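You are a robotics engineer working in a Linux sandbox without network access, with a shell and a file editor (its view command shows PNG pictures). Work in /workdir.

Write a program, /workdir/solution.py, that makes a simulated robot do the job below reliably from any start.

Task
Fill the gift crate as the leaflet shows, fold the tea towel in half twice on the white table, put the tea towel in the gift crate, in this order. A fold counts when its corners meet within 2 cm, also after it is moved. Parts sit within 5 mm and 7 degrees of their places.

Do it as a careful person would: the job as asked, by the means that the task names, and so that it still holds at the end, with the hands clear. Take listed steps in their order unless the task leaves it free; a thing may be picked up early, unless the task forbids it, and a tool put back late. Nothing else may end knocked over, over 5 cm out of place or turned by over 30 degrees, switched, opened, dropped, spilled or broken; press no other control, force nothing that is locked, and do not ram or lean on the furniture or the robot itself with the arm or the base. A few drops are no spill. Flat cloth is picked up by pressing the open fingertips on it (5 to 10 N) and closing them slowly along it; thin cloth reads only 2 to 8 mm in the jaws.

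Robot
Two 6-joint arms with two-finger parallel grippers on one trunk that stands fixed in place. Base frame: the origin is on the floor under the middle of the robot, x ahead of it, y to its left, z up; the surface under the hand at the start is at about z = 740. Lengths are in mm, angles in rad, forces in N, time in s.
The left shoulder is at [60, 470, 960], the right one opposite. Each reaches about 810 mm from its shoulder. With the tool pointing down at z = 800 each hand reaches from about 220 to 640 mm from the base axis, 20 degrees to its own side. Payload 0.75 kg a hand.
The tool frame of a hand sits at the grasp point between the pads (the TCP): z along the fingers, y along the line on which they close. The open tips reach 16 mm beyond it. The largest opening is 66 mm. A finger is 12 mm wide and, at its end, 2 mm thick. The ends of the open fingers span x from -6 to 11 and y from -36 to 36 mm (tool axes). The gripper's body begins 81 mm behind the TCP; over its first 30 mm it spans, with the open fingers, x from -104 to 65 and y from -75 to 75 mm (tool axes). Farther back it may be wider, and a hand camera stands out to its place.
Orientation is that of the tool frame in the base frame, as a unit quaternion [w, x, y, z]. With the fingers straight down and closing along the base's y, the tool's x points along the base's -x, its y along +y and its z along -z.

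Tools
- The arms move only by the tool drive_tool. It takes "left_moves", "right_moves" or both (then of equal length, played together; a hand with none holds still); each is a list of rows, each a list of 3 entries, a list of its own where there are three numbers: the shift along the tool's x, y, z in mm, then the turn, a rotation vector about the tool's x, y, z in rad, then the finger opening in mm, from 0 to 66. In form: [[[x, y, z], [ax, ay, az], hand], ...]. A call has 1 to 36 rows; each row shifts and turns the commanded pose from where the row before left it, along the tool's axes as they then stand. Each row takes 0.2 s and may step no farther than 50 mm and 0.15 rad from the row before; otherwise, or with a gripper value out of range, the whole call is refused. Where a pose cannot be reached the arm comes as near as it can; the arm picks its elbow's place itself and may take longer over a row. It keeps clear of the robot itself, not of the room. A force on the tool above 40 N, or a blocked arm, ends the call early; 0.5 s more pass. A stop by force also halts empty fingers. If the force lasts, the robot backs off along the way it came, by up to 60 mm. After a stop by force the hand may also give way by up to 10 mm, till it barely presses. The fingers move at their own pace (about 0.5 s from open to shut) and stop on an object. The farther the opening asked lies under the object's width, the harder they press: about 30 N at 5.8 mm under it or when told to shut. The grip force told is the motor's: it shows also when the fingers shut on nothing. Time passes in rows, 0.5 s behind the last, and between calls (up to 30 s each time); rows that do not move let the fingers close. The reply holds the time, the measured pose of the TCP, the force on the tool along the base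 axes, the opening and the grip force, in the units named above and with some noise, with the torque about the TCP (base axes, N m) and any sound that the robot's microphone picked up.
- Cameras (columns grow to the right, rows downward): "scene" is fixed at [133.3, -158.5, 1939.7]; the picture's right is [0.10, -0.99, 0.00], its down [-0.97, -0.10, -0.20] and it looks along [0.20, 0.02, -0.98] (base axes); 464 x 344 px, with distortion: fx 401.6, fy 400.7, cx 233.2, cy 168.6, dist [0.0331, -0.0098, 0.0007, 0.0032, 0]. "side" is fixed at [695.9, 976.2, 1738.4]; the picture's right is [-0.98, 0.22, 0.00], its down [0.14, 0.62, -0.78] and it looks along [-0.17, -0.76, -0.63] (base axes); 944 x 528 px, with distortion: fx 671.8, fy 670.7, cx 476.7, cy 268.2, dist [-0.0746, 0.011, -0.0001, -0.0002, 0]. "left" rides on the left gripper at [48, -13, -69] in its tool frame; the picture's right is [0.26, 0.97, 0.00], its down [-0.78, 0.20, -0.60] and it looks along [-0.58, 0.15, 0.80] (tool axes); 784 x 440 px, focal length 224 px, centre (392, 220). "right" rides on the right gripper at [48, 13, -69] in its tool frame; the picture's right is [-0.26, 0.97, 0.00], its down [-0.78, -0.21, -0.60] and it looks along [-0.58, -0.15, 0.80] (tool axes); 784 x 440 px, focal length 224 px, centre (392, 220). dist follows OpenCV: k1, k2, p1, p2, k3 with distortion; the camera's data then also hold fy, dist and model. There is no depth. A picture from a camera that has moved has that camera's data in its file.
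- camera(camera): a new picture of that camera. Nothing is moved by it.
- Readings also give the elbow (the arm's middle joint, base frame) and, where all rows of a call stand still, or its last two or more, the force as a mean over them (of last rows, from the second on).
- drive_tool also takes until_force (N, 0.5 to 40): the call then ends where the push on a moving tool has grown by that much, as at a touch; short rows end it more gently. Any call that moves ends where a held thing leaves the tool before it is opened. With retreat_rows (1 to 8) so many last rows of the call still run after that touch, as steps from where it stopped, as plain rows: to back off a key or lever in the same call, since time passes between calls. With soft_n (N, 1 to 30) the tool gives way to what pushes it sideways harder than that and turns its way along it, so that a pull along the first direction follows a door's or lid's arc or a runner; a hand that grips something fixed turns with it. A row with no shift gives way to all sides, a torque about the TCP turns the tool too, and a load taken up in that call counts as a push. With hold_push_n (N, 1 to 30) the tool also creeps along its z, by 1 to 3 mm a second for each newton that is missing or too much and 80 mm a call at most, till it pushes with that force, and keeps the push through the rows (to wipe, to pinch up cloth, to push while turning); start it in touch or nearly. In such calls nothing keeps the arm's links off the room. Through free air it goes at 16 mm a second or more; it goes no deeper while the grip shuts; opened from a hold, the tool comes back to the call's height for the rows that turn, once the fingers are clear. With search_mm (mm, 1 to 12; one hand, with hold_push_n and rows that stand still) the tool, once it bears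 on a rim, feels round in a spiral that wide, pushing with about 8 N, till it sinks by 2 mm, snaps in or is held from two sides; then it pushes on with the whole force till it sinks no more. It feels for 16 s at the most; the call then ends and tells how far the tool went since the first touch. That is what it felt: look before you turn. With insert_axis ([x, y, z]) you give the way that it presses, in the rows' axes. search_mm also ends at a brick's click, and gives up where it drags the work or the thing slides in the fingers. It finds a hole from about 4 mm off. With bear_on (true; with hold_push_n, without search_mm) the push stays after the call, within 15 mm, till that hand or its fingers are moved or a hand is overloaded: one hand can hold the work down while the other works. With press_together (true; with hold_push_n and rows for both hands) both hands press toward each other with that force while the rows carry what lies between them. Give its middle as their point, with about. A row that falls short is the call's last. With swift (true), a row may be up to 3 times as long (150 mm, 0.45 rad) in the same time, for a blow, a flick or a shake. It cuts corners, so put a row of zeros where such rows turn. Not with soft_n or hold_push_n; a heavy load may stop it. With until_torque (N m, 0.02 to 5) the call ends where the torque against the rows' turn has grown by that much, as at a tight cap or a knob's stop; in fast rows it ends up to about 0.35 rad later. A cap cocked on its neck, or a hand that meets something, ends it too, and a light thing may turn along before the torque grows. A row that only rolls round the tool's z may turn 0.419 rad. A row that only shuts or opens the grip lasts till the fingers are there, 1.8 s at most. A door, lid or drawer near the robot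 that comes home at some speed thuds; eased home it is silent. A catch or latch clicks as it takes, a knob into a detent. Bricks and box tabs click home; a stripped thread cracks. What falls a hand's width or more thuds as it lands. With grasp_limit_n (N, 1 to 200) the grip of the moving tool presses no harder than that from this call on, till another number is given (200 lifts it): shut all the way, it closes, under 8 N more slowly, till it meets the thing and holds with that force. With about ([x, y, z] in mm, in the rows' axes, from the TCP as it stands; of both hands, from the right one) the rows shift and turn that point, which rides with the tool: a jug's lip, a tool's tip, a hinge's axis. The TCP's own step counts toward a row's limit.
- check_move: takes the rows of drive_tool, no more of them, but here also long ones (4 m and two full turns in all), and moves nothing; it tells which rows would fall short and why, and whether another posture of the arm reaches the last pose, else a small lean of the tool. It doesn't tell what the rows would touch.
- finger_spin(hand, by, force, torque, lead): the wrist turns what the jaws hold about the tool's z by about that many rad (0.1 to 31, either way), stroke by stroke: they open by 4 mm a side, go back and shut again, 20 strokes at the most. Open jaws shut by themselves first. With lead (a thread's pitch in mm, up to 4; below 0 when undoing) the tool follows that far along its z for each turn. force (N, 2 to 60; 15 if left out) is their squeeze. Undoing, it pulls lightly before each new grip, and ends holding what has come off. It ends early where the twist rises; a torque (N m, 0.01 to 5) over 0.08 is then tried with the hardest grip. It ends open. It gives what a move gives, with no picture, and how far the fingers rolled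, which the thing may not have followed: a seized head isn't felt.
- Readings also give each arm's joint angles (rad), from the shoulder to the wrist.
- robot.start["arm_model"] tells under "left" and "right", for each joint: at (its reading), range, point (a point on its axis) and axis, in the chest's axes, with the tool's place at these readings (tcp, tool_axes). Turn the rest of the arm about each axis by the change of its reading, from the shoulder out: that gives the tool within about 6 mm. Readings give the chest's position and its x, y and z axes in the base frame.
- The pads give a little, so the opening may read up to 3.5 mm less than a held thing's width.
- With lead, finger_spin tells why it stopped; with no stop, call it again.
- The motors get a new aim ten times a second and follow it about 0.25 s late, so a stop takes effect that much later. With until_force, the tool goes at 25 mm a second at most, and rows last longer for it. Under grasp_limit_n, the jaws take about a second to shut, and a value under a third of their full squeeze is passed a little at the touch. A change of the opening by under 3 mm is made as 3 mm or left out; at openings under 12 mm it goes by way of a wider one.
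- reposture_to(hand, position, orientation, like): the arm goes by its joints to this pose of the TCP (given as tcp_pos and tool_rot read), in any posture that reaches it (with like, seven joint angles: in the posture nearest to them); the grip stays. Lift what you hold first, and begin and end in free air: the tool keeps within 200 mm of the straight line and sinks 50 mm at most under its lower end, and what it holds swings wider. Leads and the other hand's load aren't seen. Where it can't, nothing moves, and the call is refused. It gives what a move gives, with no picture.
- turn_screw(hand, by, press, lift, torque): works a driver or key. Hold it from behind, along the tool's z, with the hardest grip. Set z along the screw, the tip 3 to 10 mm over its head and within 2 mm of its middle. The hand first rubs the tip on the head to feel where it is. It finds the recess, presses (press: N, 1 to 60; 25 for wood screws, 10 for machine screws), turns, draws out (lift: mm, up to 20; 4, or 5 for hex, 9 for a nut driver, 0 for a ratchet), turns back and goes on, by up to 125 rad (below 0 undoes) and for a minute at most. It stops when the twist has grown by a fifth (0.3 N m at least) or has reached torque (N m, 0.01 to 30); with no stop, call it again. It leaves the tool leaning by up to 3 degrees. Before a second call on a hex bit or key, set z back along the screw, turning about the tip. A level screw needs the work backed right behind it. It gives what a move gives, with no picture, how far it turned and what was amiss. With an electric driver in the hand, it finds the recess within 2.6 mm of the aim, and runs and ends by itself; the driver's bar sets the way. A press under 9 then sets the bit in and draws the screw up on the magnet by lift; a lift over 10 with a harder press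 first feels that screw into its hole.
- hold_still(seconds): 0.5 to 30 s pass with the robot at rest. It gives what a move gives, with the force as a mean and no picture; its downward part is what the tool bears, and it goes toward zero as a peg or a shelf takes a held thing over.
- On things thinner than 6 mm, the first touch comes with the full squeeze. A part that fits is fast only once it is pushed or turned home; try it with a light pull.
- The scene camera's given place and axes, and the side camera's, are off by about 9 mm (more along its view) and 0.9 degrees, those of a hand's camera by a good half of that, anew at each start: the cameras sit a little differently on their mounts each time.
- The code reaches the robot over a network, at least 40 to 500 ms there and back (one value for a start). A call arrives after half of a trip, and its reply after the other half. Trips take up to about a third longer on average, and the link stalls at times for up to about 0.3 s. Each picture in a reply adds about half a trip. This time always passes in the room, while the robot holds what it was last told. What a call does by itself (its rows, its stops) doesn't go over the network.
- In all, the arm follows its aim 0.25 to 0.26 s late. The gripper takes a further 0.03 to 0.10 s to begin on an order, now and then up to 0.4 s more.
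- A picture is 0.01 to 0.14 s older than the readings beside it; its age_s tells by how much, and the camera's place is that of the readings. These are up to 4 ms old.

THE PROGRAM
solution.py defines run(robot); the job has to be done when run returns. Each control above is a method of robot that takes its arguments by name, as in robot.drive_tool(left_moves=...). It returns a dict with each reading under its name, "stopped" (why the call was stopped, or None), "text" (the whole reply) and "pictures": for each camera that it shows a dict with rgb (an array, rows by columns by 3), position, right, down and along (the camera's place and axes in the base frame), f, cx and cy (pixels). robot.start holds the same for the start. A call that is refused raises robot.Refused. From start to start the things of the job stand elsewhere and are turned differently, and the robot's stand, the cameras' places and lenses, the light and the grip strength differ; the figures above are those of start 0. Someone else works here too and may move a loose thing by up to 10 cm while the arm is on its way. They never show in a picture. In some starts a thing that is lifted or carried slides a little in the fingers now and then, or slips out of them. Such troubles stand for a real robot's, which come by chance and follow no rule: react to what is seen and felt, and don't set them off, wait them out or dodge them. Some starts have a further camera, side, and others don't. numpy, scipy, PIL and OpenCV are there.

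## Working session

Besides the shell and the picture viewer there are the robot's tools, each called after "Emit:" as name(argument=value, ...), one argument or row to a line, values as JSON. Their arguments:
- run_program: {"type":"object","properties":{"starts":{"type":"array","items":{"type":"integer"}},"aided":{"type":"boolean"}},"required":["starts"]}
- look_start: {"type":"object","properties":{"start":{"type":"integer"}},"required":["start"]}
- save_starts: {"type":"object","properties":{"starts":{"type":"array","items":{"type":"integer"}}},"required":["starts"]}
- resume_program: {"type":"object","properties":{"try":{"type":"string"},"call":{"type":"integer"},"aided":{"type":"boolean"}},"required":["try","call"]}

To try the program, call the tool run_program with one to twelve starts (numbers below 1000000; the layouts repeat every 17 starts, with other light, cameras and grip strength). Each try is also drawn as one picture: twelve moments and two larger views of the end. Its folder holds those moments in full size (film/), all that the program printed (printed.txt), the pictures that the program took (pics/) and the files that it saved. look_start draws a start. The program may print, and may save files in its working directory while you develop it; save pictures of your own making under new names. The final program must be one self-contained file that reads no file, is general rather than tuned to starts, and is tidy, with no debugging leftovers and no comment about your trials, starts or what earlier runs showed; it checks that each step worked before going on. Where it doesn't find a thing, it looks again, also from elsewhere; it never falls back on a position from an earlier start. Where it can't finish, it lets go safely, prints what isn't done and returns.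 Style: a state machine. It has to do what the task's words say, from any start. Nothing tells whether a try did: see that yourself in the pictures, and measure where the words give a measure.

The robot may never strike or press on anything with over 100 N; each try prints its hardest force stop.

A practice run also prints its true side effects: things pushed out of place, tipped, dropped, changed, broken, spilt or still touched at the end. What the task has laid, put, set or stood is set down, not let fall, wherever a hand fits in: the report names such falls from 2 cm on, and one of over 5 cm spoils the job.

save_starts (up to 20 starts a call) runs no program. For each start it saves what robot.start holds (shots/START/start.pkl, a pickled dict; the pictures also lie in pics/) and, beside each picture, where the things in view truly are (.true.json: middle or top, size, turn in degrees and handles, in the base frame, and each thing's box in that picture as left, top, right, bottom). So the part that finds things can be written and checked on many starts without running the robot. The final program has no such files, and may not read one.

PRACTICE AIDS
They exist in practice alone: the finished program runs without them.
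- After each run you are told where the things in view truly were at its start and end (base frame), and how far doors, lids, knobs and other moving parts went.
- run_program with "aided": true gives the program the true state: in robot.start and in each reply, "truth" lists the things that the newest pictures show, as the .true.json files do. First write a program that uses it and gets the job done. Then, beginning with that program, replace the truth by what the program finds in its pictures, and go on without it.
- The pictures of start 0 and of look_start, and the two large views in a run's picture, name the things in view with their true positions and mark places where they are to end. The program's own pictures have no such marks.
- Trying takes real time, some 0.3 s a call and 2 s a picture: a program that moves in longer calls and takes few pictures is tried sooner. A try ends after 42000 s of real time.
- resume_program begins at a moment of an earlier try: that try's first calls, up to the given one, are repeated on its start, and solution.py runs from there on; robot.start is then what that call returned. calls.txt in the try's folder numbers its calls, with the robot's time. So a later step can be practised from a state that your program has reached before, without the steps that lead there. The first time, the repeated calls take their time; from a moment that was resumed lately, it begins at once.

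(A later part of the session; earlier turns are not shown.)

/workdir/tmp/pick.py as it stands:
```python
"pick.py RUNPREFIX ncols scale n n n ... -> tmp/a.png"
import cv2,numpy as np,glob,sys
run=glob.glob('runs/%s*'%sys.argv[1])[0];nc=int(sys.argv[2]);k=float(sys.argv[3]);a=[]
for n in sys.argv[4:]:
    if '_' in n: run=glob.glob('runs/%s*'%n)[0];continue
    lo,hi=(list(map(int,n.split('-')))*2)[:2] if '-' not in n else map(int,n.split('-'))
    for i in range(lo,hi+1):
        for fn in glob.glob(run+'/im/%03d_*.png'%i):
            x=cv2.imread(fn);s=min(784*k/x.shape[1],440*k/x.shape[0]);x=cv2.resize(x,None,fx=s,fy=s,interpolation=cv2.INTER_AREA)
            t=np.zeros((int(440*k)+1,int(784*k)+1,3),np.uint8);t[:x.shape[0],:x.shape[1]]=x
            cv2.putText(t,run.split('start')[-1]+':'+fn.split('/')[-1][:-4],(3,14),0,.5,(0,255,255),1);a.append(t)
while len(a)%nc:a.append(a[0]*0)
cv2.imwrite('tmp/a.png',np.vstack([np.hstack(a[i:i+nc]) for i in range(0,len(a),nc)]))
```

```bash
cd /workdir; python tmp/pick.py 065_start435 2 1.0 4 120-128; grep -v STOP runs/065_start441/dbg.txt | awk -F'[][ ]' '$2>=225 && $2<=400' | grep -E 'TROUBLE|==|pick|found|sight|GIVE|hand over|load|closed' | cut -c1-200 | head -120
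```

```text
[226 325s]   sight spoon 48 0.61 [-1.7  1.  -1.  -0.  -0.4  0.2] err [ 2.  -1.2 -1.3  1.1  0.3  0. ]
[228 327s]   sight spoon 52 0.61 [-0.7  1.5 -1.4 -0.  -0.4 -0. ] err [ 2.8 -0.4 -1.5  0.5  0.3  0. ]
[230 329s]   sight spoon 69 0.58 [-0.3  0.8 -1.7 -0.1 -0.5 -0.2] err [ 3.2 -0.8 -1.7  0.2  0.8  0. ]
[233 333s]   closed 5.6 [-1.6 -0.4 -1.   0.1  0.4 -0. ]
[235 335s]   load left spoon 5.6 29 0.67 [ 4.2 -0.1  3.6  0.1  0.1 -0. ] err [ 3.8 -0.2 -8.5  0.4  0.6  1. ] [ 0.7  4.2 -8.5]
[235 335s] == CARRY
[235 335s] == HAND_OVER
[235 335s] hand over [ 3. -0. 87.]/25/w4 3.6 [360. -50. 880.] -2.62 3.14
[237 340s]   load left spoon 5.6 30 0.58 [ 2.   0.1  1.8  0.1 -0.7 -0. ] err [ 5.7 -1.1 -9.9 -0.1  0.8  1. ] [-0.8  2.5 -9.9]
[239 343s]   sight spoon 43 0.53 [ -0.7  -2.2 -10.6   4.   -2.2  -0.2] err [  4.   -3.4 -20.6  -0.4   3.8   1. ]
[241 345s]   sight spoon 44 0.37 [ 0.5  2.2 -1.7  0.5  0.3  0.1] err [  4.4  -1.  -22.3  -0.3   4.2   1. ]
[244 347s]   sight spoon 49 0.41 [ 0.3  0.8  0.6 -1.7  0.5  0.1] err [  4.6  -0.6 -20.7  -0.2   2.5   1. ]
[246 350s]   closed 5.8 [ 0.5  0.8 -0.3  0.  -0.6  0.2]
[246 350s] TROUBLE HAND_OVER the fingers missed it [('hand_over', 1859), ('close_in', 1814)]
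[249 350s] == RESCUE_PART
[253 358s]   load left spoon 5.8 31 0.0 [ 0.6  0.1 -0.3 -0.   0.5  0.2] err [ -5.2  -4.5   7.5  82.2  74.7 142. ] [ 2.7 -4.9  7.5]
[253 358s] == CARRY
[253 358s] == HAND_OVER
[253 358s] hand over [ 3. -0. 87.]/35/w4 3.9 [400.   0. 880.] -2.62 3.14
[255 364s]   load left spoon 5.6 30 0.18 [-2.2 -0.4  1.2  0.2 -1.7 -0.5] err [ 8.7  5.4 -2.6 23.1  1.5 68. ] [-6.9  5.9 -2.6]
[257 367s]   sight spoon 42 0.51 [-2.1 -2.7  8.5 -0.4  4.2 -0.1] err [ 7.8  5.   3.1 23.   4.  68. ]
[259 370s]   sight spoon 45 0.27 [-1.4  1.  -1.7 -0.9  1.1 -0.2] err [ 6.6  6.2  1.4 22.8  5.2 68. ]
[262 373s]   sight spoon 51 0.18 [-0.5  1.6 -2.4  0.7 -0.6  0.1] err [ 6.   7.8 -1.  22.9  4.5 68. ]
[262 373s] TROUBLE HAND_OVER it is not where it was [('hand_over', 1859), ('close_in', 1805), ('sight', 1786)]
[265 373s] == RESCUE_PART
[269 380s]   load left spoon 5.6 32 0.0 [ 0.2  0.1 -0.2 -0.   0.2  0.1] err [ -4.4  -4.    7.7  82.   74.3 142. ] [ 2.2 -4.   7.7]
[269 380s] == CARRY
[269 380s] == HAND_OVER
[269 380s] hand over [ 2. -0. 86.]/15/w4 4.12 [360. -50. 880.] -2.62 3.14
[271 387s]   load left spoon 5.6 30 0.17 [-0.7 -0.3  0.7  0.2 -0.8 -0.5] err [ 9.2  6.6 -3.6 22.9  0.8 68. ] [-8.6  5.9 -3.6]
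[273 390s]   sight spoon 41 0.26 [ 0.9  0.5 -1.9  1.4 -1.5 -0.3] err [10.9  7.7 -7.  22.6  2.1 68. ]
[275 392s]   sight spoon 39 0.32 [0.7 1.2 1.  1.4 0.  0.1] err [11.6  8.9 -6.  22.7  3.2 68. ]
[278 395s]   sight spoon 46 0.22 [ 0.5  0.4  0.7 -0.2 -0.1 -0.1] err [12.1  9.4 -5.2 22.6  3.  68. ]
[281 399s]   closed 0.0 [-1.9  1.5 -2.3 -0.1  0.7 -0.1]
[281 399s] TROUBLE HAND_OVER the fingers missed it [('hand_over', 1859), ('close_in', 1814)]
[284 399s] == RESCUE_PART
[288 406s]   load left spoon 5.6 32 0.0 [-0.5 -0.1  0.4  0.1 -0.6 -0.2] err [ -3.5  -3.8   7.6  84.6  73.4 141. ] [ 1.9 -3.2  7.6]
[288 406s] == CARRY
[288 406s] == HAND_OVER
[288 406s] hand over [ 3. -0. 87.]/25/w4 4.6 [360. -50. 880.] -2.62 3.14
[290 413s]   load left spoon 5.6 30 0.15 [-0.8 -0.1 -0.4  0.3 -1.4 -1. ] err [ 9.2  6.9 -4.  23.7  1.4 68. ] [-8.9  5.9 -4. ]
[292 416s]   sight spoon 44 0.33 [-1.2 -4.7 -4.3  1.3 -1.7 -0.6] err [ 8.2  2.1 -9.4 22.1  2.5 68. ]
[294 418s]   sight spoon 44 0.28 [ 0.6  3.7 -3.5 -0.2  0.7 -0.1] err [  8.7   5.8 -12.9  22.    1.8  68. ]
[297 421s]   sight spoon 50 0.23 [-0.6  2.1  1.   0.4  0.5 -0.1] err [  8.    7.9 -10.8  21.9   1.8  68. ]
[299 424s]   closed 0.0 [ 0.7  0.  -1.7 -0.  -0.1  0.2]
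[299 424s] TROUBLE HAND_OVER the fingers missed it [('hand_over', 1859), ('close_in', 1814)]
[302 424s] == RESCUE_PART
[306 431s]   load left spoon 5.6 32 0.0 [-0.3 -0.2  0.4  0.1 -0.3 -0.1] err [ -3.6  -4.6   7.   84.2  73.7 142. ] [ 2.8 -3.2  7. ]
[306 431s] == CARRY
[306 431s] == HAND_OVER
[306 431s] hand over [ 3. -0. 87.]/35/w4 4.9 [400.   0. 880.] -2.62 3.14
[308 438s]   load left spoon 5.6 29 0.2 [-2.5 -0.1  0.7  0.1 -1.7 -0.3] err [ 8.2  5.6 -2.2 23.9  1.6 68. ] [-7.2  5.5 -2.2]
[310 441s]   sight spoon 43 0.49 [-0.9 -0.9  3.9  0.9  5.6  1.2] err [ 8.2  6.  -0.6 25.2  5.7 68. ]
[312 443s]   sight spoon 45 0.3 [ 1.   0.6 -0.5 -0.6 -0.1  0.2] err [ 9.2  6.6 -1.1 25.4  5.5 68. ]
[315 446s]   sight spoon 50 0.25 [ 1.9  1.7 -2.3  0.6 -1.  -0. ] err [11.1  9.3 -3.4 25.3  4.6 68. ]
[317 449s]   closed 0.0 [ 2.2  1.5  0.4 -0.1 -0.1  0.1]
[317 449s] TROUBLE HAND_OVER the fingers missed it [('hand_over', 1859), ('close_in', 1814)]
[320 449s] == RESCUE_PART
[324 456s]   load left spoon 5.6 32 0.0 [ 0.3 -0.   0.1  0.  -0.1 -0.1] err [ -4.8  -4.6   7.1  83.8  74.  142. ] [ 2.8 -4.4  7.1]
[324 456s] == CARRY
[324 456s] == HAND_OVER
[324 456s] hand over [ 4. -0. 88.]/45/w4 4.9 [400.   0. 880.] -2.62 3.14
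[326 462s]   load left spoon 5.6 30 0.18 [-2.4 -0.2  0.5  0.1 -1.5 -0.3] err [ 8.4  6.2 -2.5 23.9  1.3 68. ] [-7.7  5.6 -2.5]
[328 466s]   sight spoon 41 0.41 [ 0.6 -0.7 -1.5  1.2  1.  -0.1] err [ 9.8  6.4 -6.2 23.7  1.6 68. ]
[330 468s]   sight spoon 48 0.17 [ 0.8  1.5 -2.3 -0.4 -0.1 -0.2] err [10.6  7.9 -8.4 23.5  1.2 68. ]
[330 468s] TROUBLE HAND_OVER it is not where it was [('hand_over', 1859), ('close_in', 1802), ('sight', 1786)]
[333 468s] == RESCUE_PART
[337 475s]   load left spoon 5.6 32 0.0 [ 0.3  0.  -0.1 -0.   0.2  0.1] err [ -3.7  -3.7   7.9  82.6  74.4 142. ] [ 1.8 -3.4  7.9]
[337 475s] == CARRY
[337 475s] == HAND_OVER
[337 475s] hand over [ 2. -0. 86.]/15/w4 5.12 [360. -50. 880.] -2.62 3.14
[339 482s]   load left spoon 5.6 30 0.19 [ 0.  -0.3  0.7  0.4 -2.  -1.2] err [ 8.7  5.7 -4.7 23.   2.1 68. ] [-7.7  5.5 -4.7]
[341 485s]   sight spoon 41 0.36 [-3.2  2.7 -0.1  1.1  0.2  0.7] err [ 6.3 10.  -4.7 23.7  1.2 68. ]
[343 487s]   sight spoon 40 0.28 [-0.1 -2.7  4.8  1.1  0.1 -0.1] err [ 6.3  7.2  0.2 23.6  2.3 68. ]
[346 490s]   sight spoon 45 0.24 [ 0.6  1.6  1.5  0.9  0.3 -0.1] err [ 6.9  8.8  1.7 23.5  3.2 68. ]
[348 493s]   closed 0.0 [ 0.5 -0.1  1.6  0.3 -0.2 -0. ]
[348 493s] TROUBLE HAND_OVER the fingers missed it [('hand_over', 1859), ('close_in', 1814)]
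[351 493s] == RESCUE_PART
[355 500s]   load left spoon 5.6 32 0.0 [-0.1  0.  -0.  -0.   0.   0.1] err [ -3.4  -4.7   8.   83.5  74.1 142. ] [ 2.8 -3.   8. ]
[355 500s] == CARRY
[355 500s] == HAND_OVER
[355 500s] hand over [ 3. -0. 87.]/25/w4 5.6 [360. -50. 880.] -2.62 3.14
[357 507s]   load left spoon 5.6 30 0.19 [ 0.  -0.2  1.1  0.3 -2.1 -1. ] err [ 8.6  6.2 -4.2 23.9  2.  68. ] [-8.2  5.3 -4.2]
[359 510s]   sight spoon 44 0.32 [-0.9 -5.2 -5.2  0.1 -1.   0.1] err [ 8.5  1.9 -9.1 24.1  1.3 68. ]
[361 512s]   sight spoon 45 0.28 [ 0.9  3.4 -1.7 -0.1  0.4 -0.3] err [  9.4   5.3 -10.8  23.8   0.9  68. ]
[363 514s]   sight spoon 50 0.23 [-0.3  1.2  1.  -0.1  0.3 -0.2] err [ 9.   6.5 -9.8 23.7  0.6 68. ]
[366 518s]   closed 0.0 [ 0.5  0.5  1.2 -0.2 -0.2 -0. ]
[366 518s] TROUBLE HAND_OVER the fingers missed it [('hand_over', 1859), ('close_in', 1814)]
[369 518s] == RESCUE_PART
[373 525s]   load left spoon 5.6 32 0.0 [ 0.2 -0.   0.1  0.  -0.  -0. ] err [ -4.6  -3.9   7.7  83.3  74.1 142. ] [ 2.1 -4.2  7.7]
[373 525s] == CARRY
[373 525s] == HAND_OVER
[373 525s] hand over [ 3. -0. 87.]/35/w4 5.9 [400.   0. 880.] -2.62 3.14
[375 532s]   load left spoon 5.6 29 0.21 [-2.6 -0.2  0.1  0.1 -1.1 -0.4] err [ 9.1  5.8 -1.8 23.8  1.  68. ] [-7.3  6.3 -1.8]
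[377 535s]   sight spoon 42 0.51 [-2.1 -3.3  8.2 -0.5  4.5  0. ] err [ 7.6  4.2  4.  23.9  4.3 68. ]
[379 537s]   sight spoon 45 0.27 [ 0.5  2.3 -2.  -0.3  0.4 -0. ] err [ 7.1  6.5  2.  23.9  4.8 68. ]
[381 539s]   sight spoon 50 0.19 [-0.6  1.  -0.9 -0.6  0.1  0.2] err [ 6.5  7.6  1.1 23.1  5.  68. ]
[381 539s] TROUBLE HAND_OVER it is not where it was [('hand_over', 1859), ('close_in', 1805), ('sight', 1786)]
[384 539s] == RESCUE_PART
[388 547s]   load left spoon 5.6 32 0.0 [ 0.7 -0.   0.1  0.   0.2 -0.1] err [ -4.3  -5.1   7.7  83.1  74.3 142. ] [ 3.3 -3.9  7.7]
[388 547s] == CARRY
[388 547s] == HAND_OVER
[388 547s] hand over [ 4. -0. 88.]/45/w4 5.9 [400.   0. 880.] -2.62 3.14
[390 553s]   load left spoon 5.6 30 0.18 [-2.4 -0.2  0.8  0.2 -1.7 -0.4] err [ 8.8  5.1 -2.5 23.   1.8 68. ] [-6.6  6.  -2.5]
[392 556s]   sight spoon 42 0.39 [ 1.2  1.5 -0.8  1.8  0.8 -0.6] err [11.   8.8 -5.5 22.4  2.1 68. ]
[394 559s]   sight spoon 46 0.14 [ 0.1 -0.7 -1.4 -0.3 -0.5 -0.2] err [11.   8.  -6.9 22.2  1.6 68. ]
[394 559s] TROUBLE HAND_OVER it is not where it was [('hand_over', 1859), ('close_in', 1802), ('sight', 1786)]
[397 559s] GIVE UP in step HAND_OVER it is not where it was
[397 559s] == NEXT_PART
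[397 559s] == PICK
[397 559s] pick dipper left [ 8. -0. 47.]/75/w7
[400 570s]   sight dipper 52 0.54 [-1.3 -0.3 -0.6 -0.  -0.  -0.2] err [ 4.3 -1.8 -0.3 -0.   0.9  0. ]
```

View /workdir/tmp/a.png

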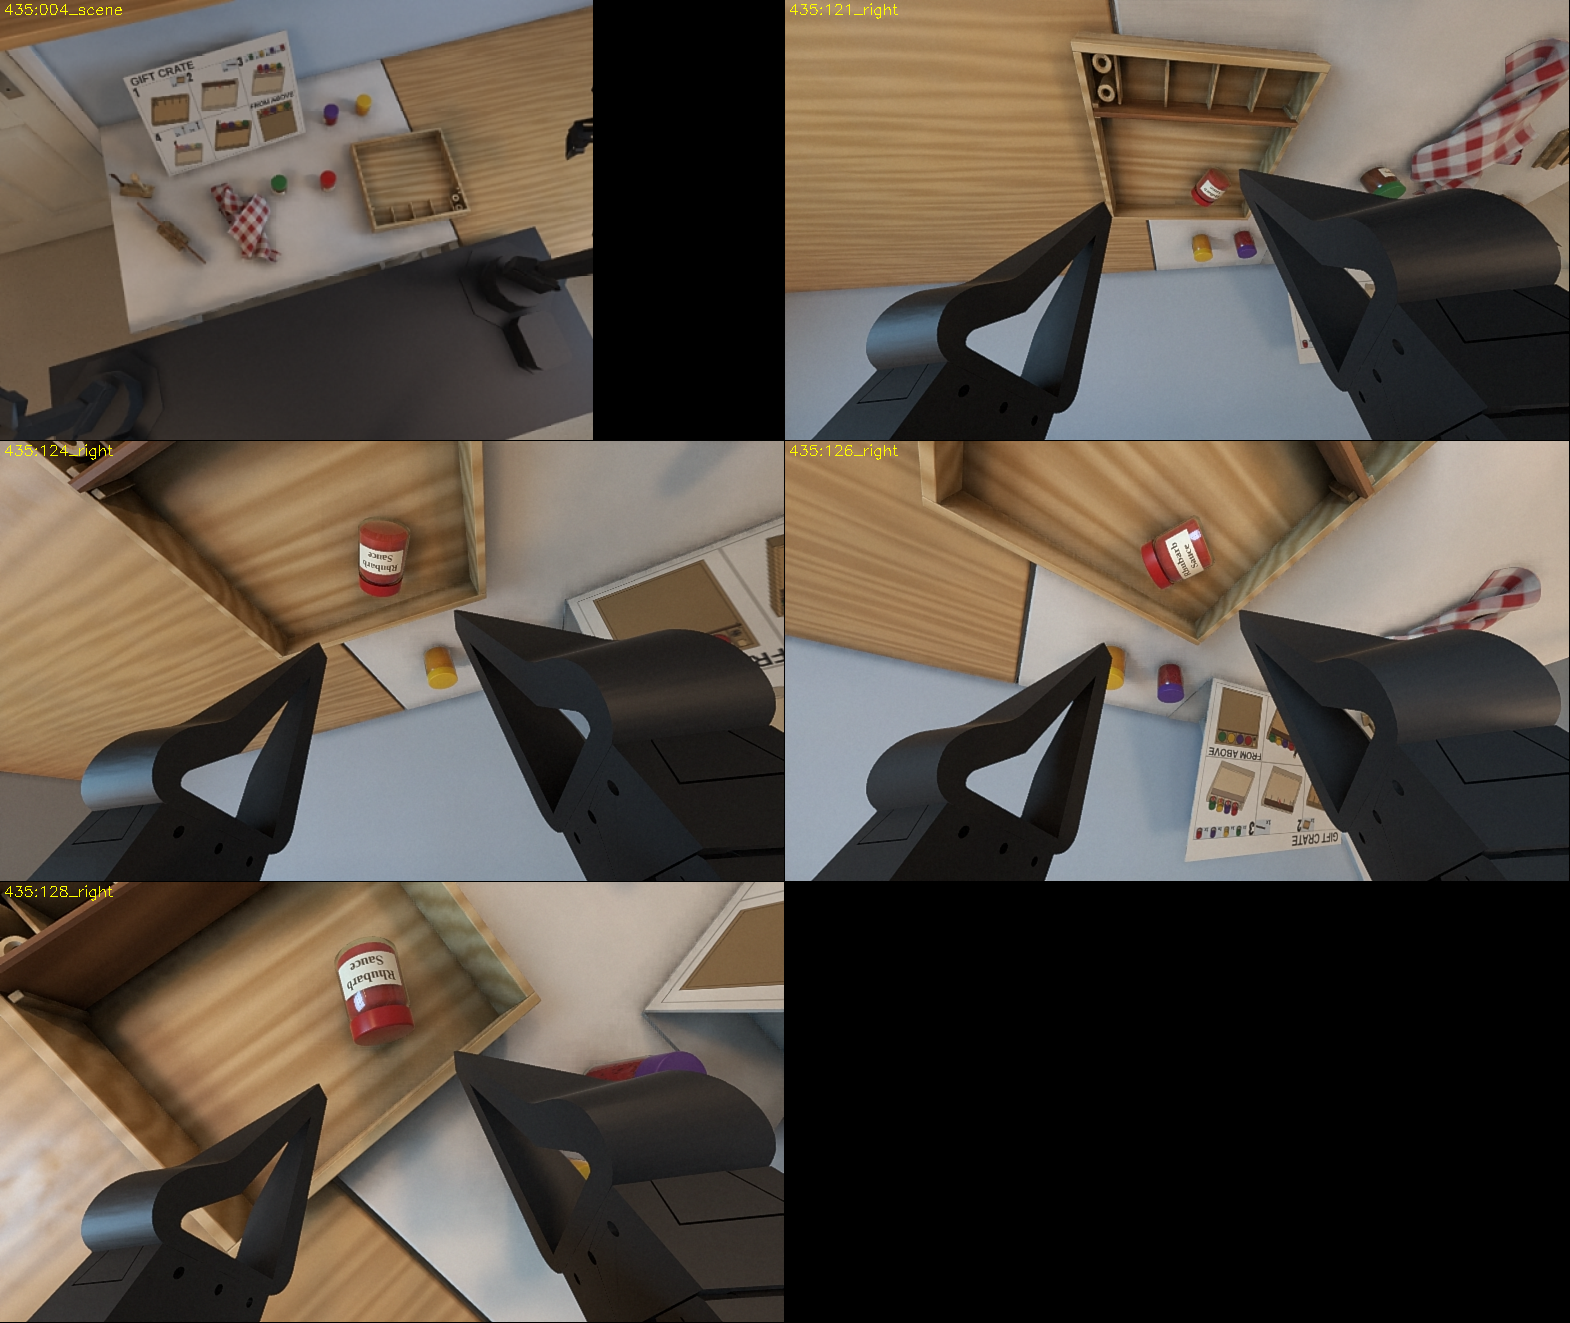

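```bash
cd /workdir; sed -n 268,292p src/h_fill.py; grep -n "class Part" -A42 src/f_plan.py src/e_models.py | cut -c1-200; grep -n "class Grip" -A40 src/*.py | cut -c1-200 | head -70
```

```text
            for spot, turn in itertools.product(spots[np.argsort(cost)[:70]], attitude):
                if at_floor(room, spot + apply(turn, part.model.points)).min() > 5:
                    T = access(part.arm, part, pose(spot) @ turn, part.grip, part.grip.wide, bench.obstacles())[1]
                    if T is not None:
                        yield T

    def put_down(self, part, T):
        bench, arm = self.bench, part.arm
        seat = T @ inv(part.in_hand)
        bench.go(arm, shifted(seat, 40 * UP))
        bench.move(Path(arm).line(shifted(seat, 8 * UP), 15))
        bench.settle(arm, tries=1)
        bench.move(Path(arm).line(shifted(seat, -2.5 * UP), 3))
        self.let_go(part, T, part.grip.wide)

    def let_go(self, part, T, opening):
        bench, arm = self.bench, part.arm
        bench.squeeze(arm, opening)
        part.arm, part.pose = None, T
        away = [reachable(arm, backed(arm.goal, distance), rise * UP) for rise, distance in ((0, 25), (12, 50), (20, 70))]
        path = Path(arm).line(away[0], 12)
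        for T, opening in zip(away[1:], (opening, OPEN)):
            if arm.strain(T) < math.inf:
                path.open(opening).line(T)
        bench.move(path)
src/f_plan.py:34:class Part:
src/f_plan.py-35-    """`home` is its place in the crate, reached from `entry` mm above; `turns` leave it looking the same."""
src/f_plan.py-36-
src/f_plan.py-37-    def __init__(self, name, model, home, entry, turns, grips, wobble=0.012):
src/f_plan.py-38-        self.name, self.model, self.entry, self.turns = name, model, entry, turns
src/f_plan.py-39-        self.wobble = wobble  # how far it may lean in its place
src/f_plan.py-40-        self.home = pose(at_height(home, Crate.FLOOR))
src/f_plan.py-41-        self.grips = [grip for grip in grips if clearance(hand(grip.width + 4), grip.tool, [(model, pose())]) > 0.5]
src/f_plan.py-42-        self.pose = None  # where it stands, if that is known
src/f_plan.py-43-        self.last = None  # where it was before it went astray
src/f_plan.py-44-        self.finds = []  # where it has been found since
src/f_plan.py-45-        self.arm = self.grip = self.in_hand = None
src/f_plan.py-46-        self.carried = None  # how it sat in the hand before it came to the crate
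src/f_plan.py-47-        self.packed, self.checked, self.retries = False, False, 0
src/f_plan.py-48-
src/f_plan.py-49-
src/f_plan.py-50-def leaflet_parts():
src/f_plan.py-51-    """The divider first, then the jars, then the spoon and the dipper."""
src/f_plan.py-52-    leans = (-15, 0, 15, 25, 35, 45)
src/f_plan.py-53-    divider = [Grip((x, 0, 31), 0, lean, 6, abs(lean - 10) / 30 - x / 6, depth=4) for lean in leans for x in (0, -30)]
src/f_plan.py-54-    divider += [Grip((x, 0, 28), 0, lean, 6, abs(x) / 30, final=False) for x, lean in
src/f_plan.py-55-                [*itertools.product((-55, -70, -85), (35, 45, 55)), (-100, 25), (70, -35), (85, -20), (100, 0)]]
src/f_plan.py-56-    jar = [Grip((0, 0, z), 0, lean, 44, abs(lean - 10) / 30 + z / 20) for lean in leans[1:] + (55,) for z in (42, 50)]
src/f_plan.py-57-    jar += [Grip((0, 0, 52), 0, 50, 44, 6 - depth / 3, final=False, depth=depth) for depth in (3, -4)]  # far away, by the lid
src/f_plan.py-58-    shaft = [(47, 45), (47, 55), (47, 65), (49, 75), (53, 55), (53, 65), (55, 82)]
src/f_plan.py-59-    spoon = [Grip((0, 0, 92), 0, lean, 4, abs(lean - 30) / 20) for lean in leans]
src/f_plan.py-60-    spoon += [Grip((0, 0, 90), 90, lean, 20, 5 + abs(lean - 25) / 30) for lean in leans]
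src/f_plan.py-61-    spoon += [Grip((0, 0, z), yaw, lean, 7, 1 + abs(yaw - 90) / 60, depth=8) for z, lean in shaft for yaw in range(0, 180, 15)]
src/f_plan.py-62-    dipper = [Grip((0, 0, 88), 0, lean, 19, abs(lean - 30) / 20) for lean in leans]
src/f_plan.py-63-    dipper += [Grip((0, 0, z), 0, lean, 7, 1.0, final=False, depth=8) for z, lean in shaft]
src/f_plan.py-64-    divider += lying_grips(DIVIDER, [(x, 0, 3) for x in (-75, 0, 75)], (0, 180), 42, 2)
src/f_plan.py-65-    jar += lying_grips(JARS["red"], [(0, 0, 22.5)], (90, -90), 44, 7)
src/f_plan.py-66-    spoon += lying_grips(SPOON, [(0, y, 3.5) for y in (15, -5, 35)], (90, -90), 7, 2.5)
src/f_plan.py-67-    dipper += lying_grips(DIPPER, [(0, 5, 6.5), (0, 30, 5)], (90, -90), 7, 4.5)
src/f_plan.py-68-    return ([Part("divider", DIVIDER, (0, Crate.SLOT), 34, TWOFOLD, divider)]
src/f_plan.py-69-            + [Part(colour + " jar", JARS[colour], bay, 42, ROUND, jar) for colour, bay in Crate.BAYS.items()]
src/f_plan.py-70-            + [Part("spoon", SPOON, Crate.SOCKETS["spoon"], 28, TWOFOLD, spoon, 0.04),
src/f_plan.py-71-               Part("dipper", DIPPER, Crate.SOCKETS["dipper"], 28, ROUND, dipper, 0.04)])
src/f_plan.py-72-
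src/f_plan.py-73-
src/f_plan.py-74-# --------------------------------------------------------------------------
src/f_plan.py-75-# Choosing grips and ways that keep clear of everything
src/f_plan.py-76-# --------------------------------------------------------------------------
src/f_plan.py:11:class Grip:
src/f_plan.py-12-    """A tool pose in a part's frame, with the fingertips `depth` beyond a point of the part."""
src/f_plan.py-13-
src/f_plan.py-14-    def __init__(self, point, yaw, lean, width, cost=0.0, final=True, depth=6.0):
src/f_plan.py-15-        R = downward(yaw * DEG, lean * DEG)
src/f_plan.py-16-        self.tool = pose(point - R @ (TIP - depth * UP), R)
src/f_plan.py-17-        self.width, self.cost, self.final = width, cost, final
src/f_plan.py-18-        self.wide, self.ajar = min(OPEN, width + 30), width + 7
src/f_plan.py-19-        self.scrapes = False  # whether the fingertips go down to the table
src/f_plan.py-20-
src/f_plan.py-21-    def fits(self, width):
src/f_plan.py-22-        return max(self.width - 4.5, 1.2) < width < self.width + 1.3
src/f_plan.py-23-
src/f_plan.py-24-
src/f_plan.py-25-def lying_grips(model, points, yaws, width, depth):
src/f_plan.py-26-    """Grips for a part that lies on its side, at points above the table under its middle."""
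src/f_plan.py-27-    grips = [Grip(point, yaw, lean, width, 2 + abs(lean - 15) / 30, False, depth)
src/f_plan.py-28-             for point, yaw, lean in itertools.product(points, yaws, (-15, 10, 35, 52))]
src/f_plan.py-29-    for grip in grips:
src/f_plan.py-30-        grip.tool, grip.wide, grip.scrapes = inv(model.lying) @ grip.tool, min(OPEN, width + 22), model.high[1] < 15
src/f_plan.py-31-    return grips
src/f_plan.py-32-
src/f_plan.py-33-
src/f_plan.py-34-class Part:
src/f_plan.py-35-    """`home` is its place in the crate, reached from `entry` mm above; `turns` leave it looking the same."""
src/f_plan.py-36-
src/f_plan.py-37-    def __init__(self, name, model, home, entry, turns, grips, wobble=0.012):
src/f_plan.py-38-        self.name, self.model, self.entry, self.turns = name, model, entry, turns
src/f_plan.py-39-        self.wobble = wobble  # how far it may lean in its place
src/f_plan.py-40-        self.home = pose(at_height(home, Crate.FLOOR))
src/f_plan.py-41-        self.grips = [grip for grip in grips if clearance(hand(grip.width + 4), grip.tool, [(model, pose())]) > 0.5]
src/f_plan.py-42-        self.pose = None  # where it stands, if that is known
src/f_plan.py-43-        self.last = None  # where it was before it went astray
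src/f_plan.py-44-        self.finds = []  # where it has been found since
src/f_plan.py-45-        self.arm = self.grip = self.in_hand = None
src/f_plan.py-46-        self.carried = None  # how it sat in the hand before it came to the crate
src/f_plan.py-47-        self.packed, self.checked, self.retries = False, False, 0
src/f_plan.py-48-
src/f_plan.py-49-
src/f_plan.py-50-def leaflet_parts():
src/f_plan.py-51-    """The divider first, then the jars, then the spoon and the dipper."""
```

```bash
cd /workdir; sed -n 1,420p src/i_towel.py
```

```text
# --------------------------------------------------------------------------
# The tea towel. It is lifted by its corners so that its own weight straightens it.
# --------------------------------------------------------------------------

TOWEL_WIDTH, TOWEL_LENGTH = 300.0, 420.0
DIAGONAL = math.hypot(TOWEL_WIDTH, TOWEL_LENGTH)
NIP = vec(8, 0, 16.5)  # where the fingertips hold cloth, in the tool frame
AJAR = 36.0  # the usual opening before a pinch
CLOTH = 1.1  # the least opening that cloth gives
TOP_LAYER = 2.15  # below this opening, a pinch has caught a single layer
TWO_LAYERS = 1.85, 2.65  # between these openings, the fingers hold two flat layers
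STRIPE = 18.0  # the width of the red and the white stripes that make the towel's checks

Corner = collections.namedtuple("Corner", "tip inward blunt", defaults=[0.0])
# The fingers meet at `point`. One of them may stand there from the start, while the other begins
# in the direction `away` from it, and `drop` lower: on the bare table, to push several layers up.
Pinch = collections.namedtuple("Pinch", "point yaws opening away drop thickest", defaults=[vec(0, 0, 0), 0.0, OPEN])
# Pinches of the left and the right hand, given along the two edges of a corner.
FLAT_PINCHES = Pinch(vec(21, 45, 0), [0], AJAR, -EY), Pinch(vec(45, 21, 0), [math.pi / 2], AJAR, -EX)
# Pinches of two layers by the right hand, beside the loose corners and at the fold.
PEEL_PINCH = Pinch(vec(42, 40, 0), [math.pi], 52, -EY, 1.6, 6.5)
SPINE_PINCH = Pinch(vec(40, 30, 0), [math.pi / 2], 52, -EX, 1.6, 6.5)
FOURFOLD_BITE = 48.0
COMPARTMENT = vec(0, (Crate.SLOT - 3 - Crate.INNER) / 2, 0)  # the middle of the towel's place in the crate
SIDEWAYS = np.array([[-1.0, 0, 0], [0, 0, -1], [0, -1, 0]])  # a hand that points to the right, one finger above the other
CLAMP = vec(26, -24, 0)  # where such a hand takes a left corner by its faces
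RESTARTS = 8  # how often the folding is begun anew because the corners do not meet


def tips(arm):
    return apply(arm.pose, NIP)


def tips_at(point, R):
    return pose(point - R @ NIP, R)


def opened(T, pinch, opening):
    """The pose of a hand at an opening, if its fingers meet at T."""
    away, point = np.sign(T[:3, 1] @ pinch.away) * T[:3, 1], apply(T, NIP)
    roll = rot(pinch.drop / max(opening, 18) * np.cross(UP, away))
    return tips_at(point + roll @ away * max(opening, 4) / 2, roll @ T[:3, :3])


def slanted(T, away):
    """The pose from which a corner that dangles from the fingers comes down on T pointing `away`."""
    return tips_at(apply(T, NIP) + 7 * away + 8 * UP, rot(0.5 * np.cross(away, UP)) @ T[:3, :3])


def push(arm, T, force, slide):
    """How far beyond T to send a soft arm, so that it presses straight down while it slides.

    It is softer the farther it reaches, and digs in when it slides outward.
    """
    back = at_height(arm.shoulder - T[:3, 3], 0)
    depth = force * (norm(back) / 480) ** 2 * (1 + 0.5 * unit(back) @ slide / max(norm(slide), 1))
    return max(depth, 3) * (0.57 * unit(back) - UP)


def widened(pinch, extra):
    return pinch._replace(point=pinch.point + extra * (vec(1, 1, 0) - pinch.away), opening=pinch.opening + extra)


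def at_corner(corner, pinch):
    yaw = heading(corner.inward) - math.pi / 4
    return pinch._replace(point=apply(level(corner.tip, yaw), pinch.point), yaws=np.add(pinch.yaws, yaw),
                          away=rot(yaw * UP) @ pinch.away)


def crossing(lines):
    """The point nearest to some lines, each given by two points, and how far the farthest passes from it."""
    across = [np.eye(3) - np.outer(unit(b - a), unit(b - a)) for a, b in lines]
    point = np.linalg.lstsq(sum(across), sum(M @ a for M, (a, _) in zip(across, lines)), rcond=None)[0]
    return point, max(norm(M @ (point - a)) for M, (a, _) in zip(across, lines))


def corner_of(points, outward):
    """The corner of a patch that lies farthest in a direction: the tightest right angle around it."""
    tip = points[(points @ outward).argmax()]
    close = points[np.linalg.norm(points - tip, axis=1) < 60] - tip
    wedges = []
    for angle in heading(-close.mean(0)) + np.linspace(-0.5, 0.5, 41):
        normals = np.array([toward(angle - math.pi / 4), toward(angle + math.pi / 4)])
        apex = (close @ normals.T).max(0) @ normals
        wedges.append((norm(apex) + 5 * norm(toward(angle) + unit(close.mean(0))), apex, -toward(angle)))
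    _, apex, inward = cheapest(wedges)
    return Corner(at_height(tip + apex * min(1, 6 / (norm(apex) + 1e-6)), TABLE), inward, norm(apex))


def checked_corner(view, corner, stripes, height, reach, low=(0, 0), high=(44, 44)):
    """(doubt, corner) for the place within reach of a corner where the top layer's checks look as they do at a corner.

    The red `stripes` begin so far along the corner's right and left edge. The checks from `low` to `high` count.
    """
    redness = 1 - np.exp(view.shades[..., 1] - view.shades[..., 0])
    checks = np.add.outer(*[np.float32((np.arange(*span) + 0.5 - begin) % (2 * STRIPE) < STRIPE)
                            for begin, *span in zip(stripes, low, high)])
    plan, options = floor_plan(np.add(low, 0.5 - reach), np.add(high, reach), 1.0, height), []
    for turn in np.linspace(-0.24, 0.24, 13):
        frame = level(corner.tip, heading(corner.inward) - math.pi / 4 + turn)
        scores = cv2.matchTemplate(np.nan_to_num(view.read(redness, apply(frame, plan)), nan=0.35),
                                   cv2.GaussianBlur(checks, (0, 0), 1), cv2.TM_CCOEFF_NORMED)
        x, y = np.unravel_index(scores.argmax(), scores.shape)
        options.append((1 - scores.max(), Corner(apply(frame, (x - reach, y - reach, 0)), rot(turn * UP) @ corner.inward)))
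    return cheapest(options)


def end_stripes(begins):
    """Where the red stripes begin at the left and the right corner of an end, given that across and along the towel on the left."""
    return begins, (begins[1], begins[0] + STRIPE)


def squared(left, right):
    """The two corners of an edge, each pointing as that edge demands."""
    along = unit(left.tip - right.tip)
    across = np.cross(along, UP) * np.sign(left.inward[0] + right.inward[0])
    return [corner._replace(inward=unit(across - side * along)) for corner, side in ((left, 1), (right, -1))]


def edge(middle, width, facing=1):
    """The left and right corner of an edge that faces the robot, or with `facing` -1 away from it."""
    return [Corner(middle + side * width / 2 * EY, unit((facing, -side, 0))) for side in (1, -1)]


def lie_flat(corners):
    """Whether the corners of a short edge are sharp and as far apart as they should be."""
    return abs(norm(corners[0].tip - corners[1].tip) - TOWEL_WIDTH) < 22 and max(corner.blunt for corner in corners) < 19


def glide(paths, goals, step):
    """Extend paths in step with each other: the fingertips go straight while the wrists turn evenly."""
    rows = math.ceil(max(norm(gap(path.end, goals[path.arm]) * (1, 1, 1, 150, 150, 150)) for path in paths) / step + 0.01)
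    return [path.glide(goals[path.arm], NIP, rows) for path in paths]


class Hands:
    """The two hands as they deal with cloth."""

    def __init__(self, bench):
        self.bench = bench
        self.left, self.right = bench.arms
        self.yaws = {}  # for each hand that holds the towel, how it is turned

    def obstacles(self):
        return [(ROOM, pose(-20 * UP)), (STAND, pose())] + self.bench.things()

    def hold_poses(self, arm, point, yaw, before, steady=None):
        """(cost, pose) for the ways to hold the fingertips at a point, if need be with a `steady` lean."""
        way = heading(point - arm.shoulder)
        for lean, to, turn in itertools.product(np.arange(0, 1.45, 0.12), (way, way - 0.5, way + 0.5, yaw), (0, -0.4, 0.4)):
            T = tips_at(point, downward(yaw + turn, lean, to))
            tilt = abs(lean - 0.35) if steady is None else 8 * norm(T[:3, 2] - downward(yaw, steady)[:, 2])
            yield arm.strain(T) + tilt + 5 * abs(turn) + 2 * norm(gap(before, T)[3:]), T

    def pinch_poses(self, arm, pinch):
        """(cost, pose) for the ways to have the fingertips meet on the table, best at one of the pinch's yaws."""
        layers = max(pinch.drop, 0)
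        for yaw, turn, lean in itertools.product(pinch.yaws, np.arange(-3, 4) * 0.2, np.arange(-0.36, 1, 0.12)):
            T = tips_at(pinch.point + (2 + layers / 2 + max(3 * lean, -9 * lean)) * UP, downward(yaw + turn, lean))
            above = shifted(opened(T, pinch, pinch.opening), 50 * UP)
            yield arm.strain(T) + arm.strain(above) / 3 + abs(lean - 0.4) + (layers + 3 * (lean < 0.1)) * abs(lean - 0.12) + 8 * turn ** 2, T

    def wedged(self, frame, point, opening=0.0, roll=0.0):
        """The pose of a hand that points into a frame from the left, as flat as it can, with its lower fingertip at a point."""
        for pitch in np.arange(0.3, 1, 0.015):
            R = frame[:3, :3] @ rot(pitch * EX) @ SIDEWAYS @ rot(-roll * UP)
            T = pose(apply(frame, point) - R @ (TIP - np.sign(R[2, 1]) * opening / 2 * EY), R)
            if apply(T, PALM)[:, 2].min() > TABLE + 9 and clearance(hand(opening), T, self.bench.things(), 16) > 15:
                dbg('  wedged', np.round(point), round(pitch, 2), self.left.strain(T))  # DEV
                return T
        raise Trouble("the hand cannot get there")

    def choose(self, offers, before=None, opening=AJAR):
        """One pose from each arm's offers: the cheapest that keep clear of the room and of the other hand.

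        The hands also keep clear of each other on their way from the poses `before`.
        """
        shape = hand(opening)
        obstacles = self.obstacles() + [(shape, shifted(arm.pose, -sink * UP))
                                        for arm in self.bench.arms if arm not in offers for sink in (0, 30, 60)]
        ranked = [sorted((option for option in offer if option[0] < math.inf), key=lambda option: option[0])
                  for offer in offers.values()]
        clear = [itertools.islice((option for option in options if clearance(shape, option[1], obstacles, 13) > 12), 40)
                 for options in ranked]

        def apart(poses, share=0.0):
            first, *others = [nudged(T, share * gap(T, earlier)) for T, earlier in zip(poses, before or poses)]
            return clearance(shape, first, [(shape, T) for T in others])
        for choice in sorted(itertools.product(*clear), key=lambda choice: sum(cost for cost, _ in choice)):
            poses = [T for _, T in choice]
            if apart(poses) > 24 and min(apart(poses, 0.35), apart(poses, 0.65)) > 12:
                return dict(zip(offers, poses))
        raise Trouble("the hands cannot get there")

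    def play(self, *paths):
        """Cloth that shifts in the fingers may stop a call, so go on for as long as they still feel it."""
        for _ in range(8):
            stopped = self.bench.run(*paths)
            if any(arm.width < CLOTH for arm in self.yaws):
                raise Trouble("it has left the fingers")
            if not stopped:
                return
            if "left the tool" not in stopped:
                break
        raise Trouble(stopped)

    def draw(self, *stops, step=28.0, rest=0, steady=None):
        """Take the hands that hold the towel through stops, each a point for every such hand, the left first."""
        paths = [Path(arm) for arm in self.bench.arms if arm in self.yaws]
        for points in stops:
            begins = [apply(path.end, NIP) for path in paths]
            turns = [wrap(self.yaws[path.arm] + path.arm.outward * 0.7) - wrap(tool_yaw(path.end) + path.arm.outward * 0.7)
                     for path in paths]
            legs = math.ceil(max(*map(norm, np.subtract(points, begins) / 150), *map(abs, turns)) + 0.01)
            for left in np.linspace(1, 0, legs + 1)[1:]:
                offers = {path.arm: self.hold_poses(path.arm, point + left * (begin - point),
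                                                    self.yaws[path.arm] - left * turn, path.end, steady)
                          for path, point, begin, turn in zip(paths, points, begins, turns)}
                glide(paths, self.choose(offers, [path.end for path in paths]), step)
        self.play(*(path.wait(rest) for path in paths))
        dbg('  drew', [path.arm.width for path in paths], *[tips(path.arm).round() for path in paths], '|', *own())  # DEV

    def aim(self, pinches):
        """For each arm, the pose at which its fingers meet in a pinch."""
        goals = self.choose({arm: self.pinch_poses(arm, pinch) for arm, pinch in pinches.items()})
        dbg('  aim', *[(arm.side, apply(T, NIP).round(), round(tool_yaw(T) / DEG), round(math.acos(-T[2, 2]) / DEG)) for arm, T in goals.items()])  # DEV
        return goals

    def hover(self, poses, height=20.0, step=16.0):
        self.play(*glide([Path(arm) for arm in poses], {arm: shifted(T, height * UP) for arm, T in poses.items()}, step))

    def pressing(self, steps, force, approaches=None):
        """Come close to the cloth. Gives paths that press the fingertips on it and go through (pose, opening) steps."""
        self.hover({arm: stops[0][0] for arm, stops in steps.items()} | (approaches or {}))
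        self.bench.settle(*steps, tries=1)
        paths = []
        for arm, stops in steps.items():
            poses = [T for T, _ in stops]
            pushes = [push(arm, T, force, slide) for T, slide in zip(poses, np.gradient([apply(T, NIP) for T in poses], axis=0))]
            paths.append(Path(arm).line(poses[0], 5).by(pushes[0], 5))
            for i, (T, opening) in enumerate(stops[1:], 1):
                paths[-1].open(opening).add(shifted(T, pushes[i] - i / len(stops) * UP))
        return paths

    def pinch(self, pinches, force=9.0, lift=30 * UP):
        """Pinch the cloth up. The hands that catch it are noted in `yaws`."""
        goals = self.aim(pinches)
        steps = {}
        for arm, pinch in pinches.items():
            lead = -3 * (pinch.drop > 0) * pinch.away  # the bare table holds the outer finger back
            steps[arm] = [(shifted(opened(goals[arm], pinch, opening), lead * (1 - opening / pinch.opening)), opening)
                          for opening in (*np.arange(pinch.opening, 13, -4), 0)]
        for arm, ((T, opening), *_) in reversed(steps.items()):
            self.bench.go(arm, shifted(T, 55 * UP), opening)
        paths = self.pressing(steps, force)
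        with contextlib.suppress(Trouble):  # thick cloth may push back too hard
            self.play(*paths)
        dbg('  pressed', *[(arm.width, arm.grasp, (tips(arm) - apply(T, NIP)).round(), round(arm.force[2])) for arm, T in goals.items()], *own())  # DEV
        # Fingers that the table has held back shut fully only on a new order.
        self.play(*(Path(arm).open(0).line(T, 10).open(4).wait(1).open(0).wait(1) for arm, T in goals.items()))
        for roll in (0.3, -0.3, 0.45):  # a crease that stands across the jaws props them open until it is tipped over
            propped = {arm: T for arm, T in goals.items() if arm.width > pinches[arm].thickest}
            if propped: [self.bench.look(arm) for arm in propped]; dbg('  propped', roll, [arm.width for arm in goals])  # DEV
            self.play(*(Path(arm).open(arm.width + 10).wait(1).line(tips_at(apply(T, NIP) + UP, T[:3, :3] @ rot(roll * EX)), 20)
                        .open(0).wait(1).line(T, 20) for arm, T in propped.items()))
        self.play(*(Path(arm).by(lift, 10) for arm in goals))
        self.yaws.update({arm: tool_yaw(T) for arm, T in goals.items() if arm.width > CLOTH})
        [self.bench.look(arm) for arm in goals]; dbg('  lifted', [arm.width for arm in goals], *own())  # DEV

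    def unpinch(self, pinches, dangling=False):
        """Set the cloth down and open the fingers: the inner one holds it, the outer one brushes the pinch flat."""
        goals = {arm: shifted(T, UP) for arm, T in self.aim(pinches).items()}
        approaches = {arm: slanted(T, pinches[arm].away) for arm, T in goals.items() if dangling}
        paths = self.pressing({arm: [(opened(goals[arm], pinch._replace(drop=-1.0), opening), opening)
                                     for opening in (0, *np.arange(14, pinch.opening + 4, 5))]
                               for arm, pinch in pinches.items()}, 3.0,
                              {arm: T for arm, T in approaches.items() if arm.strain(shifted(T, 20 * UP)) < math.inf})
        self.yaws = {}
        self.play(*paths)
        [self.bench.look(arm) for arm in goals]; dbg('  opened', *[g6(gap(arm.goal, arm.pose)) for arm in goals], *own(), gaps())  # DEV
        self.play(*(Path(arm).by(24 * UP, 8).by(-50 * arm.goal[:3, 2], 25) for arm in goals))
        [self.bench.look(arm) for arm in goals]  # DEV

    def release(self, *arms):
        self.yaws = {arm: yaw for arm, yaw in self.yaws.items() if arm not in arms}
        away = {arm: unit(UP - 2 * arm.goal[:3, 2]) for arm in arms}
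        self.play(*(Path(arm).open(AJAR).wait(1).by(24 * away[arm], 8).by(45 * away[arm], 25) for arm in arms))

    def pat(self, walks):
        """Chase the slack out of the cloth: each hand presses its shut fingertips on some points in turn."""
        paths = []
        for arm, points in walks.items():
            axis = np.cross(unit(at_height(points[0] - arm.shoulder, 0)), UP)
            R = min((rot(lean * axis) @ arm.goal[:3, :3] for lean in np.arange(0, 0.7, 0.1)),
                    key=lambda R: sum(arm.strain(tips_at(point + z * UP, R)) == math.inf for point in points for z in (0, 60)))
            poses = [tips_at(point + 4 * UP, R) for point in points]
            paths.append(Path(arm).open(0).wait(2).line(pose(at_height(poses[0][:3, 3], arm.goal[2, 3]), R), 25))
            paths[-1].line(shifted(poses[0], 10 * UP), rows=4)
            for T in poses:
                paths[-1].add(shifted(T, 10 * UP)).add(shifted(T, push(arm, T, 4, 0 * UP))).wait(1).add(shifted(T, 12 * UP))
        self.play(*(path.by(45 * UP, 15) for path in paths))
        [self.bench.look(arm) for arm in walks]; dbg('  patted', *[arm.width for arm in walks], *own(), stack())  # DEV

    def shove(self, places, spots):
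        """Slide the flat towel through some places, with each hand's fingertips pressed on a spot of it."""
        track = places[:1]
        for place in places[1:]:
            begin, way = track[-1], gap(track[-1], place)
            rows = math.ceil(norm(way * (1, 1, 1, 0, 0, 130)) / 11)
            track += [nudged(begin, way * (i + 1) / rows) for i in range(rows)]

        def touching(arm, place, spot, yaw):
            point = apply(place, spot)
            reach = at_height(point - arm.shoulder, 0)
            lean = (0.12 + 0.75 * ramp(norm(reach), 470, 730)) * unit(reach) - 0.3 * ramp(point[0], 310, 240) * EX
            return tips_at(point, downward(heading(place[:3, 0]) + yaw, norm(lean), heading(lean)))

        def tours(arm, spot):
            for yaw in np.arange(16) * math.pi / 8:
                poses = [touching(arm, place, spot, yaw) for place in track]
                strain = max(map(arm.strain, poses))
                if strain < math.inf and all(clearance(hand(0), T, self.obstacles()) > 14 for T in poses):
                    yield strain, poses
        for (_, left), (_, right) in sorted(itertools.product(*map(tours, self.bench.arms, spots)),
                                            key=lambda pair: pair[0][0] + pair[1][0]):
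            if all(clearance(hand(0), A, [(hand(0), B)]) > 24 for A, B in zip(left, right)):
                break
        else:
            raise Trouble("the hands cannot get there")
        steps = {self.left: [(T, 0) for T in left], self.right: [(T, 0) for T in right]}
        dbg('  shove', *[max(arm.strain(T) for T, _ in steps[arm]) for arm in steps], min(clearance(hand(0), A, [(hand(0), B)], 60) for (A, _), (B, _) in zip(*steps.values())))  # DEV
        for arm, stops in steps.items():
            self.bench.go(arm, shifted(stops[0][0], 55 * UP), 0)
        self.play(*(path.line(steps[path.arm][-1][0], 10).by(50 * UP, 12) for path in self.pressing(steps, 4.0)))
        dbg('SHOVED', *own(), stack())  # DEV

    def stretch(self, most):
        """Move the hands apart until the cloth holds them back, or are `most` apart. Gives the length between them."""
        def apart(poses):
            return apply(poses[0], NIP) - apply(poses[1], NIP)
        lags = []
        while True:
            told = apart([arm.goal for arm in self.bench.arms])
            span = norm(apart([arm.pose for arm in self.bench.arms]))
            lags.append(norm(told) - span)
            if norm(told) > most - 5 or lags[-1] > min(lags) + 10:
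                dbg('  stretch', span, np.round(lags), self.left.force, self.right.force, *own())  # DEV
                return span
            more = min(22, most - norm(told)) / 2
            self.play(*(Path(arm).by(arm.outward * more * unit(told)) for arm in self.bench.arms))

    def facing(self, arm, point, distance, aside, lean):
        """A pose with the fingertips some way before a point in the air, about `aside` from the arm's own way."""
        offers = []
        for turn, more in itertools.product((0, -0.2, 0.2, -0.4, 0.4), (0, -0.15, 0.15, -0.3, 0.3)):
            way = heading(point - arm.shoulder) - arm.outward * aside + turn
            T = tips_at(point - distance * toward(way), downward(way, lean + more))
            offers.append((arm.strain(T) + 5 * abs(turn) + 5 * abs(more), T))
        return self.choose({arm: offers})[arm]

    def lowest_in(self, arm, guess):
        """The eye of a hand's camera, and the point beside a guess in whose line the towel's lowest corner hangs, or None."""
        view = self.bench.look(arm)
        rows, columns = np.nonzero(self.bench.towel_pixels(view))
        points = view.on_plane(np.c_[columns, rows], guess, at_height(guess - view.eye, 0))
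        points = points[np.linalg.norm((points - guess)[:, :2], axis=1) < 150]
        if len(points) < 100:
            return None
        return view.eye, points[np.linalg.norm(points - points[points[:, 2].argmin()], axis=1) < 32].mean(0)

    def find_lowest(self, holder, taker):
        """Look from three sides for the lowest corner of the hanging towel. Gives where it may be, and whether that is sure."""
        sights, point = [], at_height(tips(holder), TABLE + 170)
        for distance, rise, aside, lean in ((170, -20, 0, 0.8), (120, -50, -0.55, 0.8), (120, -50, 0.55, 0.8), (60, -8, 0.55, 1.2)):
            try:
                T = self.facing(taker, point + rise * UP, distance, aside, lean)
            except Trouble:
                return point, False
            self.bench.go(taker, T, OPEN)
            sights.append(self.lowest_in(taker, point))
            first = len(sights) == 1
            if sights[-1] is not None:
                point, miss = (sights[0][1], 0) if first else crossing(sights[-3:])
            if sights[-1] is None or norm((point - tips(holder))[:2]) > 150:  # it hangs above the view; the leaflet has checks too
                return at_height(point, TABLE + 320), False
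            if point[2] < TABLE + 60 or first and point[2] > TABLE + 260:
                return point, False
        dbg('  lowest', point.round(), miss, 'true', (min(own(), key=lambda c: c[2]) - point).round())  # DEV
        return point, miss < 15

    def catch(self, taker, point, depth):
        """Take a corner that hangs before the hand, so deep between the fingers. Tells whether that worked."""
        bench, T = self.bench, backed(tips_at(point, taker.goal[:3, :3]), -depth)
        if taker.strain(T) == math.inf:
            return False
        self.play(Path(taker).line(T, 15))
        bench.settle(taker, within=3, tries=1)
        self.play(Path(taker).open(0).wait(1))
        if taker.width > 5:  # fingers that a crease has held back shut fully only on a new order
            self.play(Path(taker).open(4).wait(1).open(0).wait(1))
        bench.look(taker); dbg('  caught', taker.width, *own())  # DEV
        if taker.width < CLOTH:
            self.play(Path(taker).open(OPEN).line(backed(T, 80), 30))
            return False
        self.yaws[taker] = tool_yaw(T)
        return True


class Folder(Hands):
    def __init__(self, bench):
        super().__init__(bench)
        self.site = None  # the middle of the line on which the corners are to lie, along the table's near edge
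        self.swaps = self.flips = self.hangs = 0  # how often it has changed hands, changed ends and been hung up again
        self.peels = self.refolds = 0  # how often the folded towel's corners have been lifted, and the first fold undone
        self.span = None  # the length of cloth between the hands
        self.corners = None  # the two near corners of the towel where it lies, the left first
        self.pinches = {}  # for each hand that has pinched a flat corner, how
        self.stripes = None  # where the red stripes begin at the corner that the left hand has pinched
```

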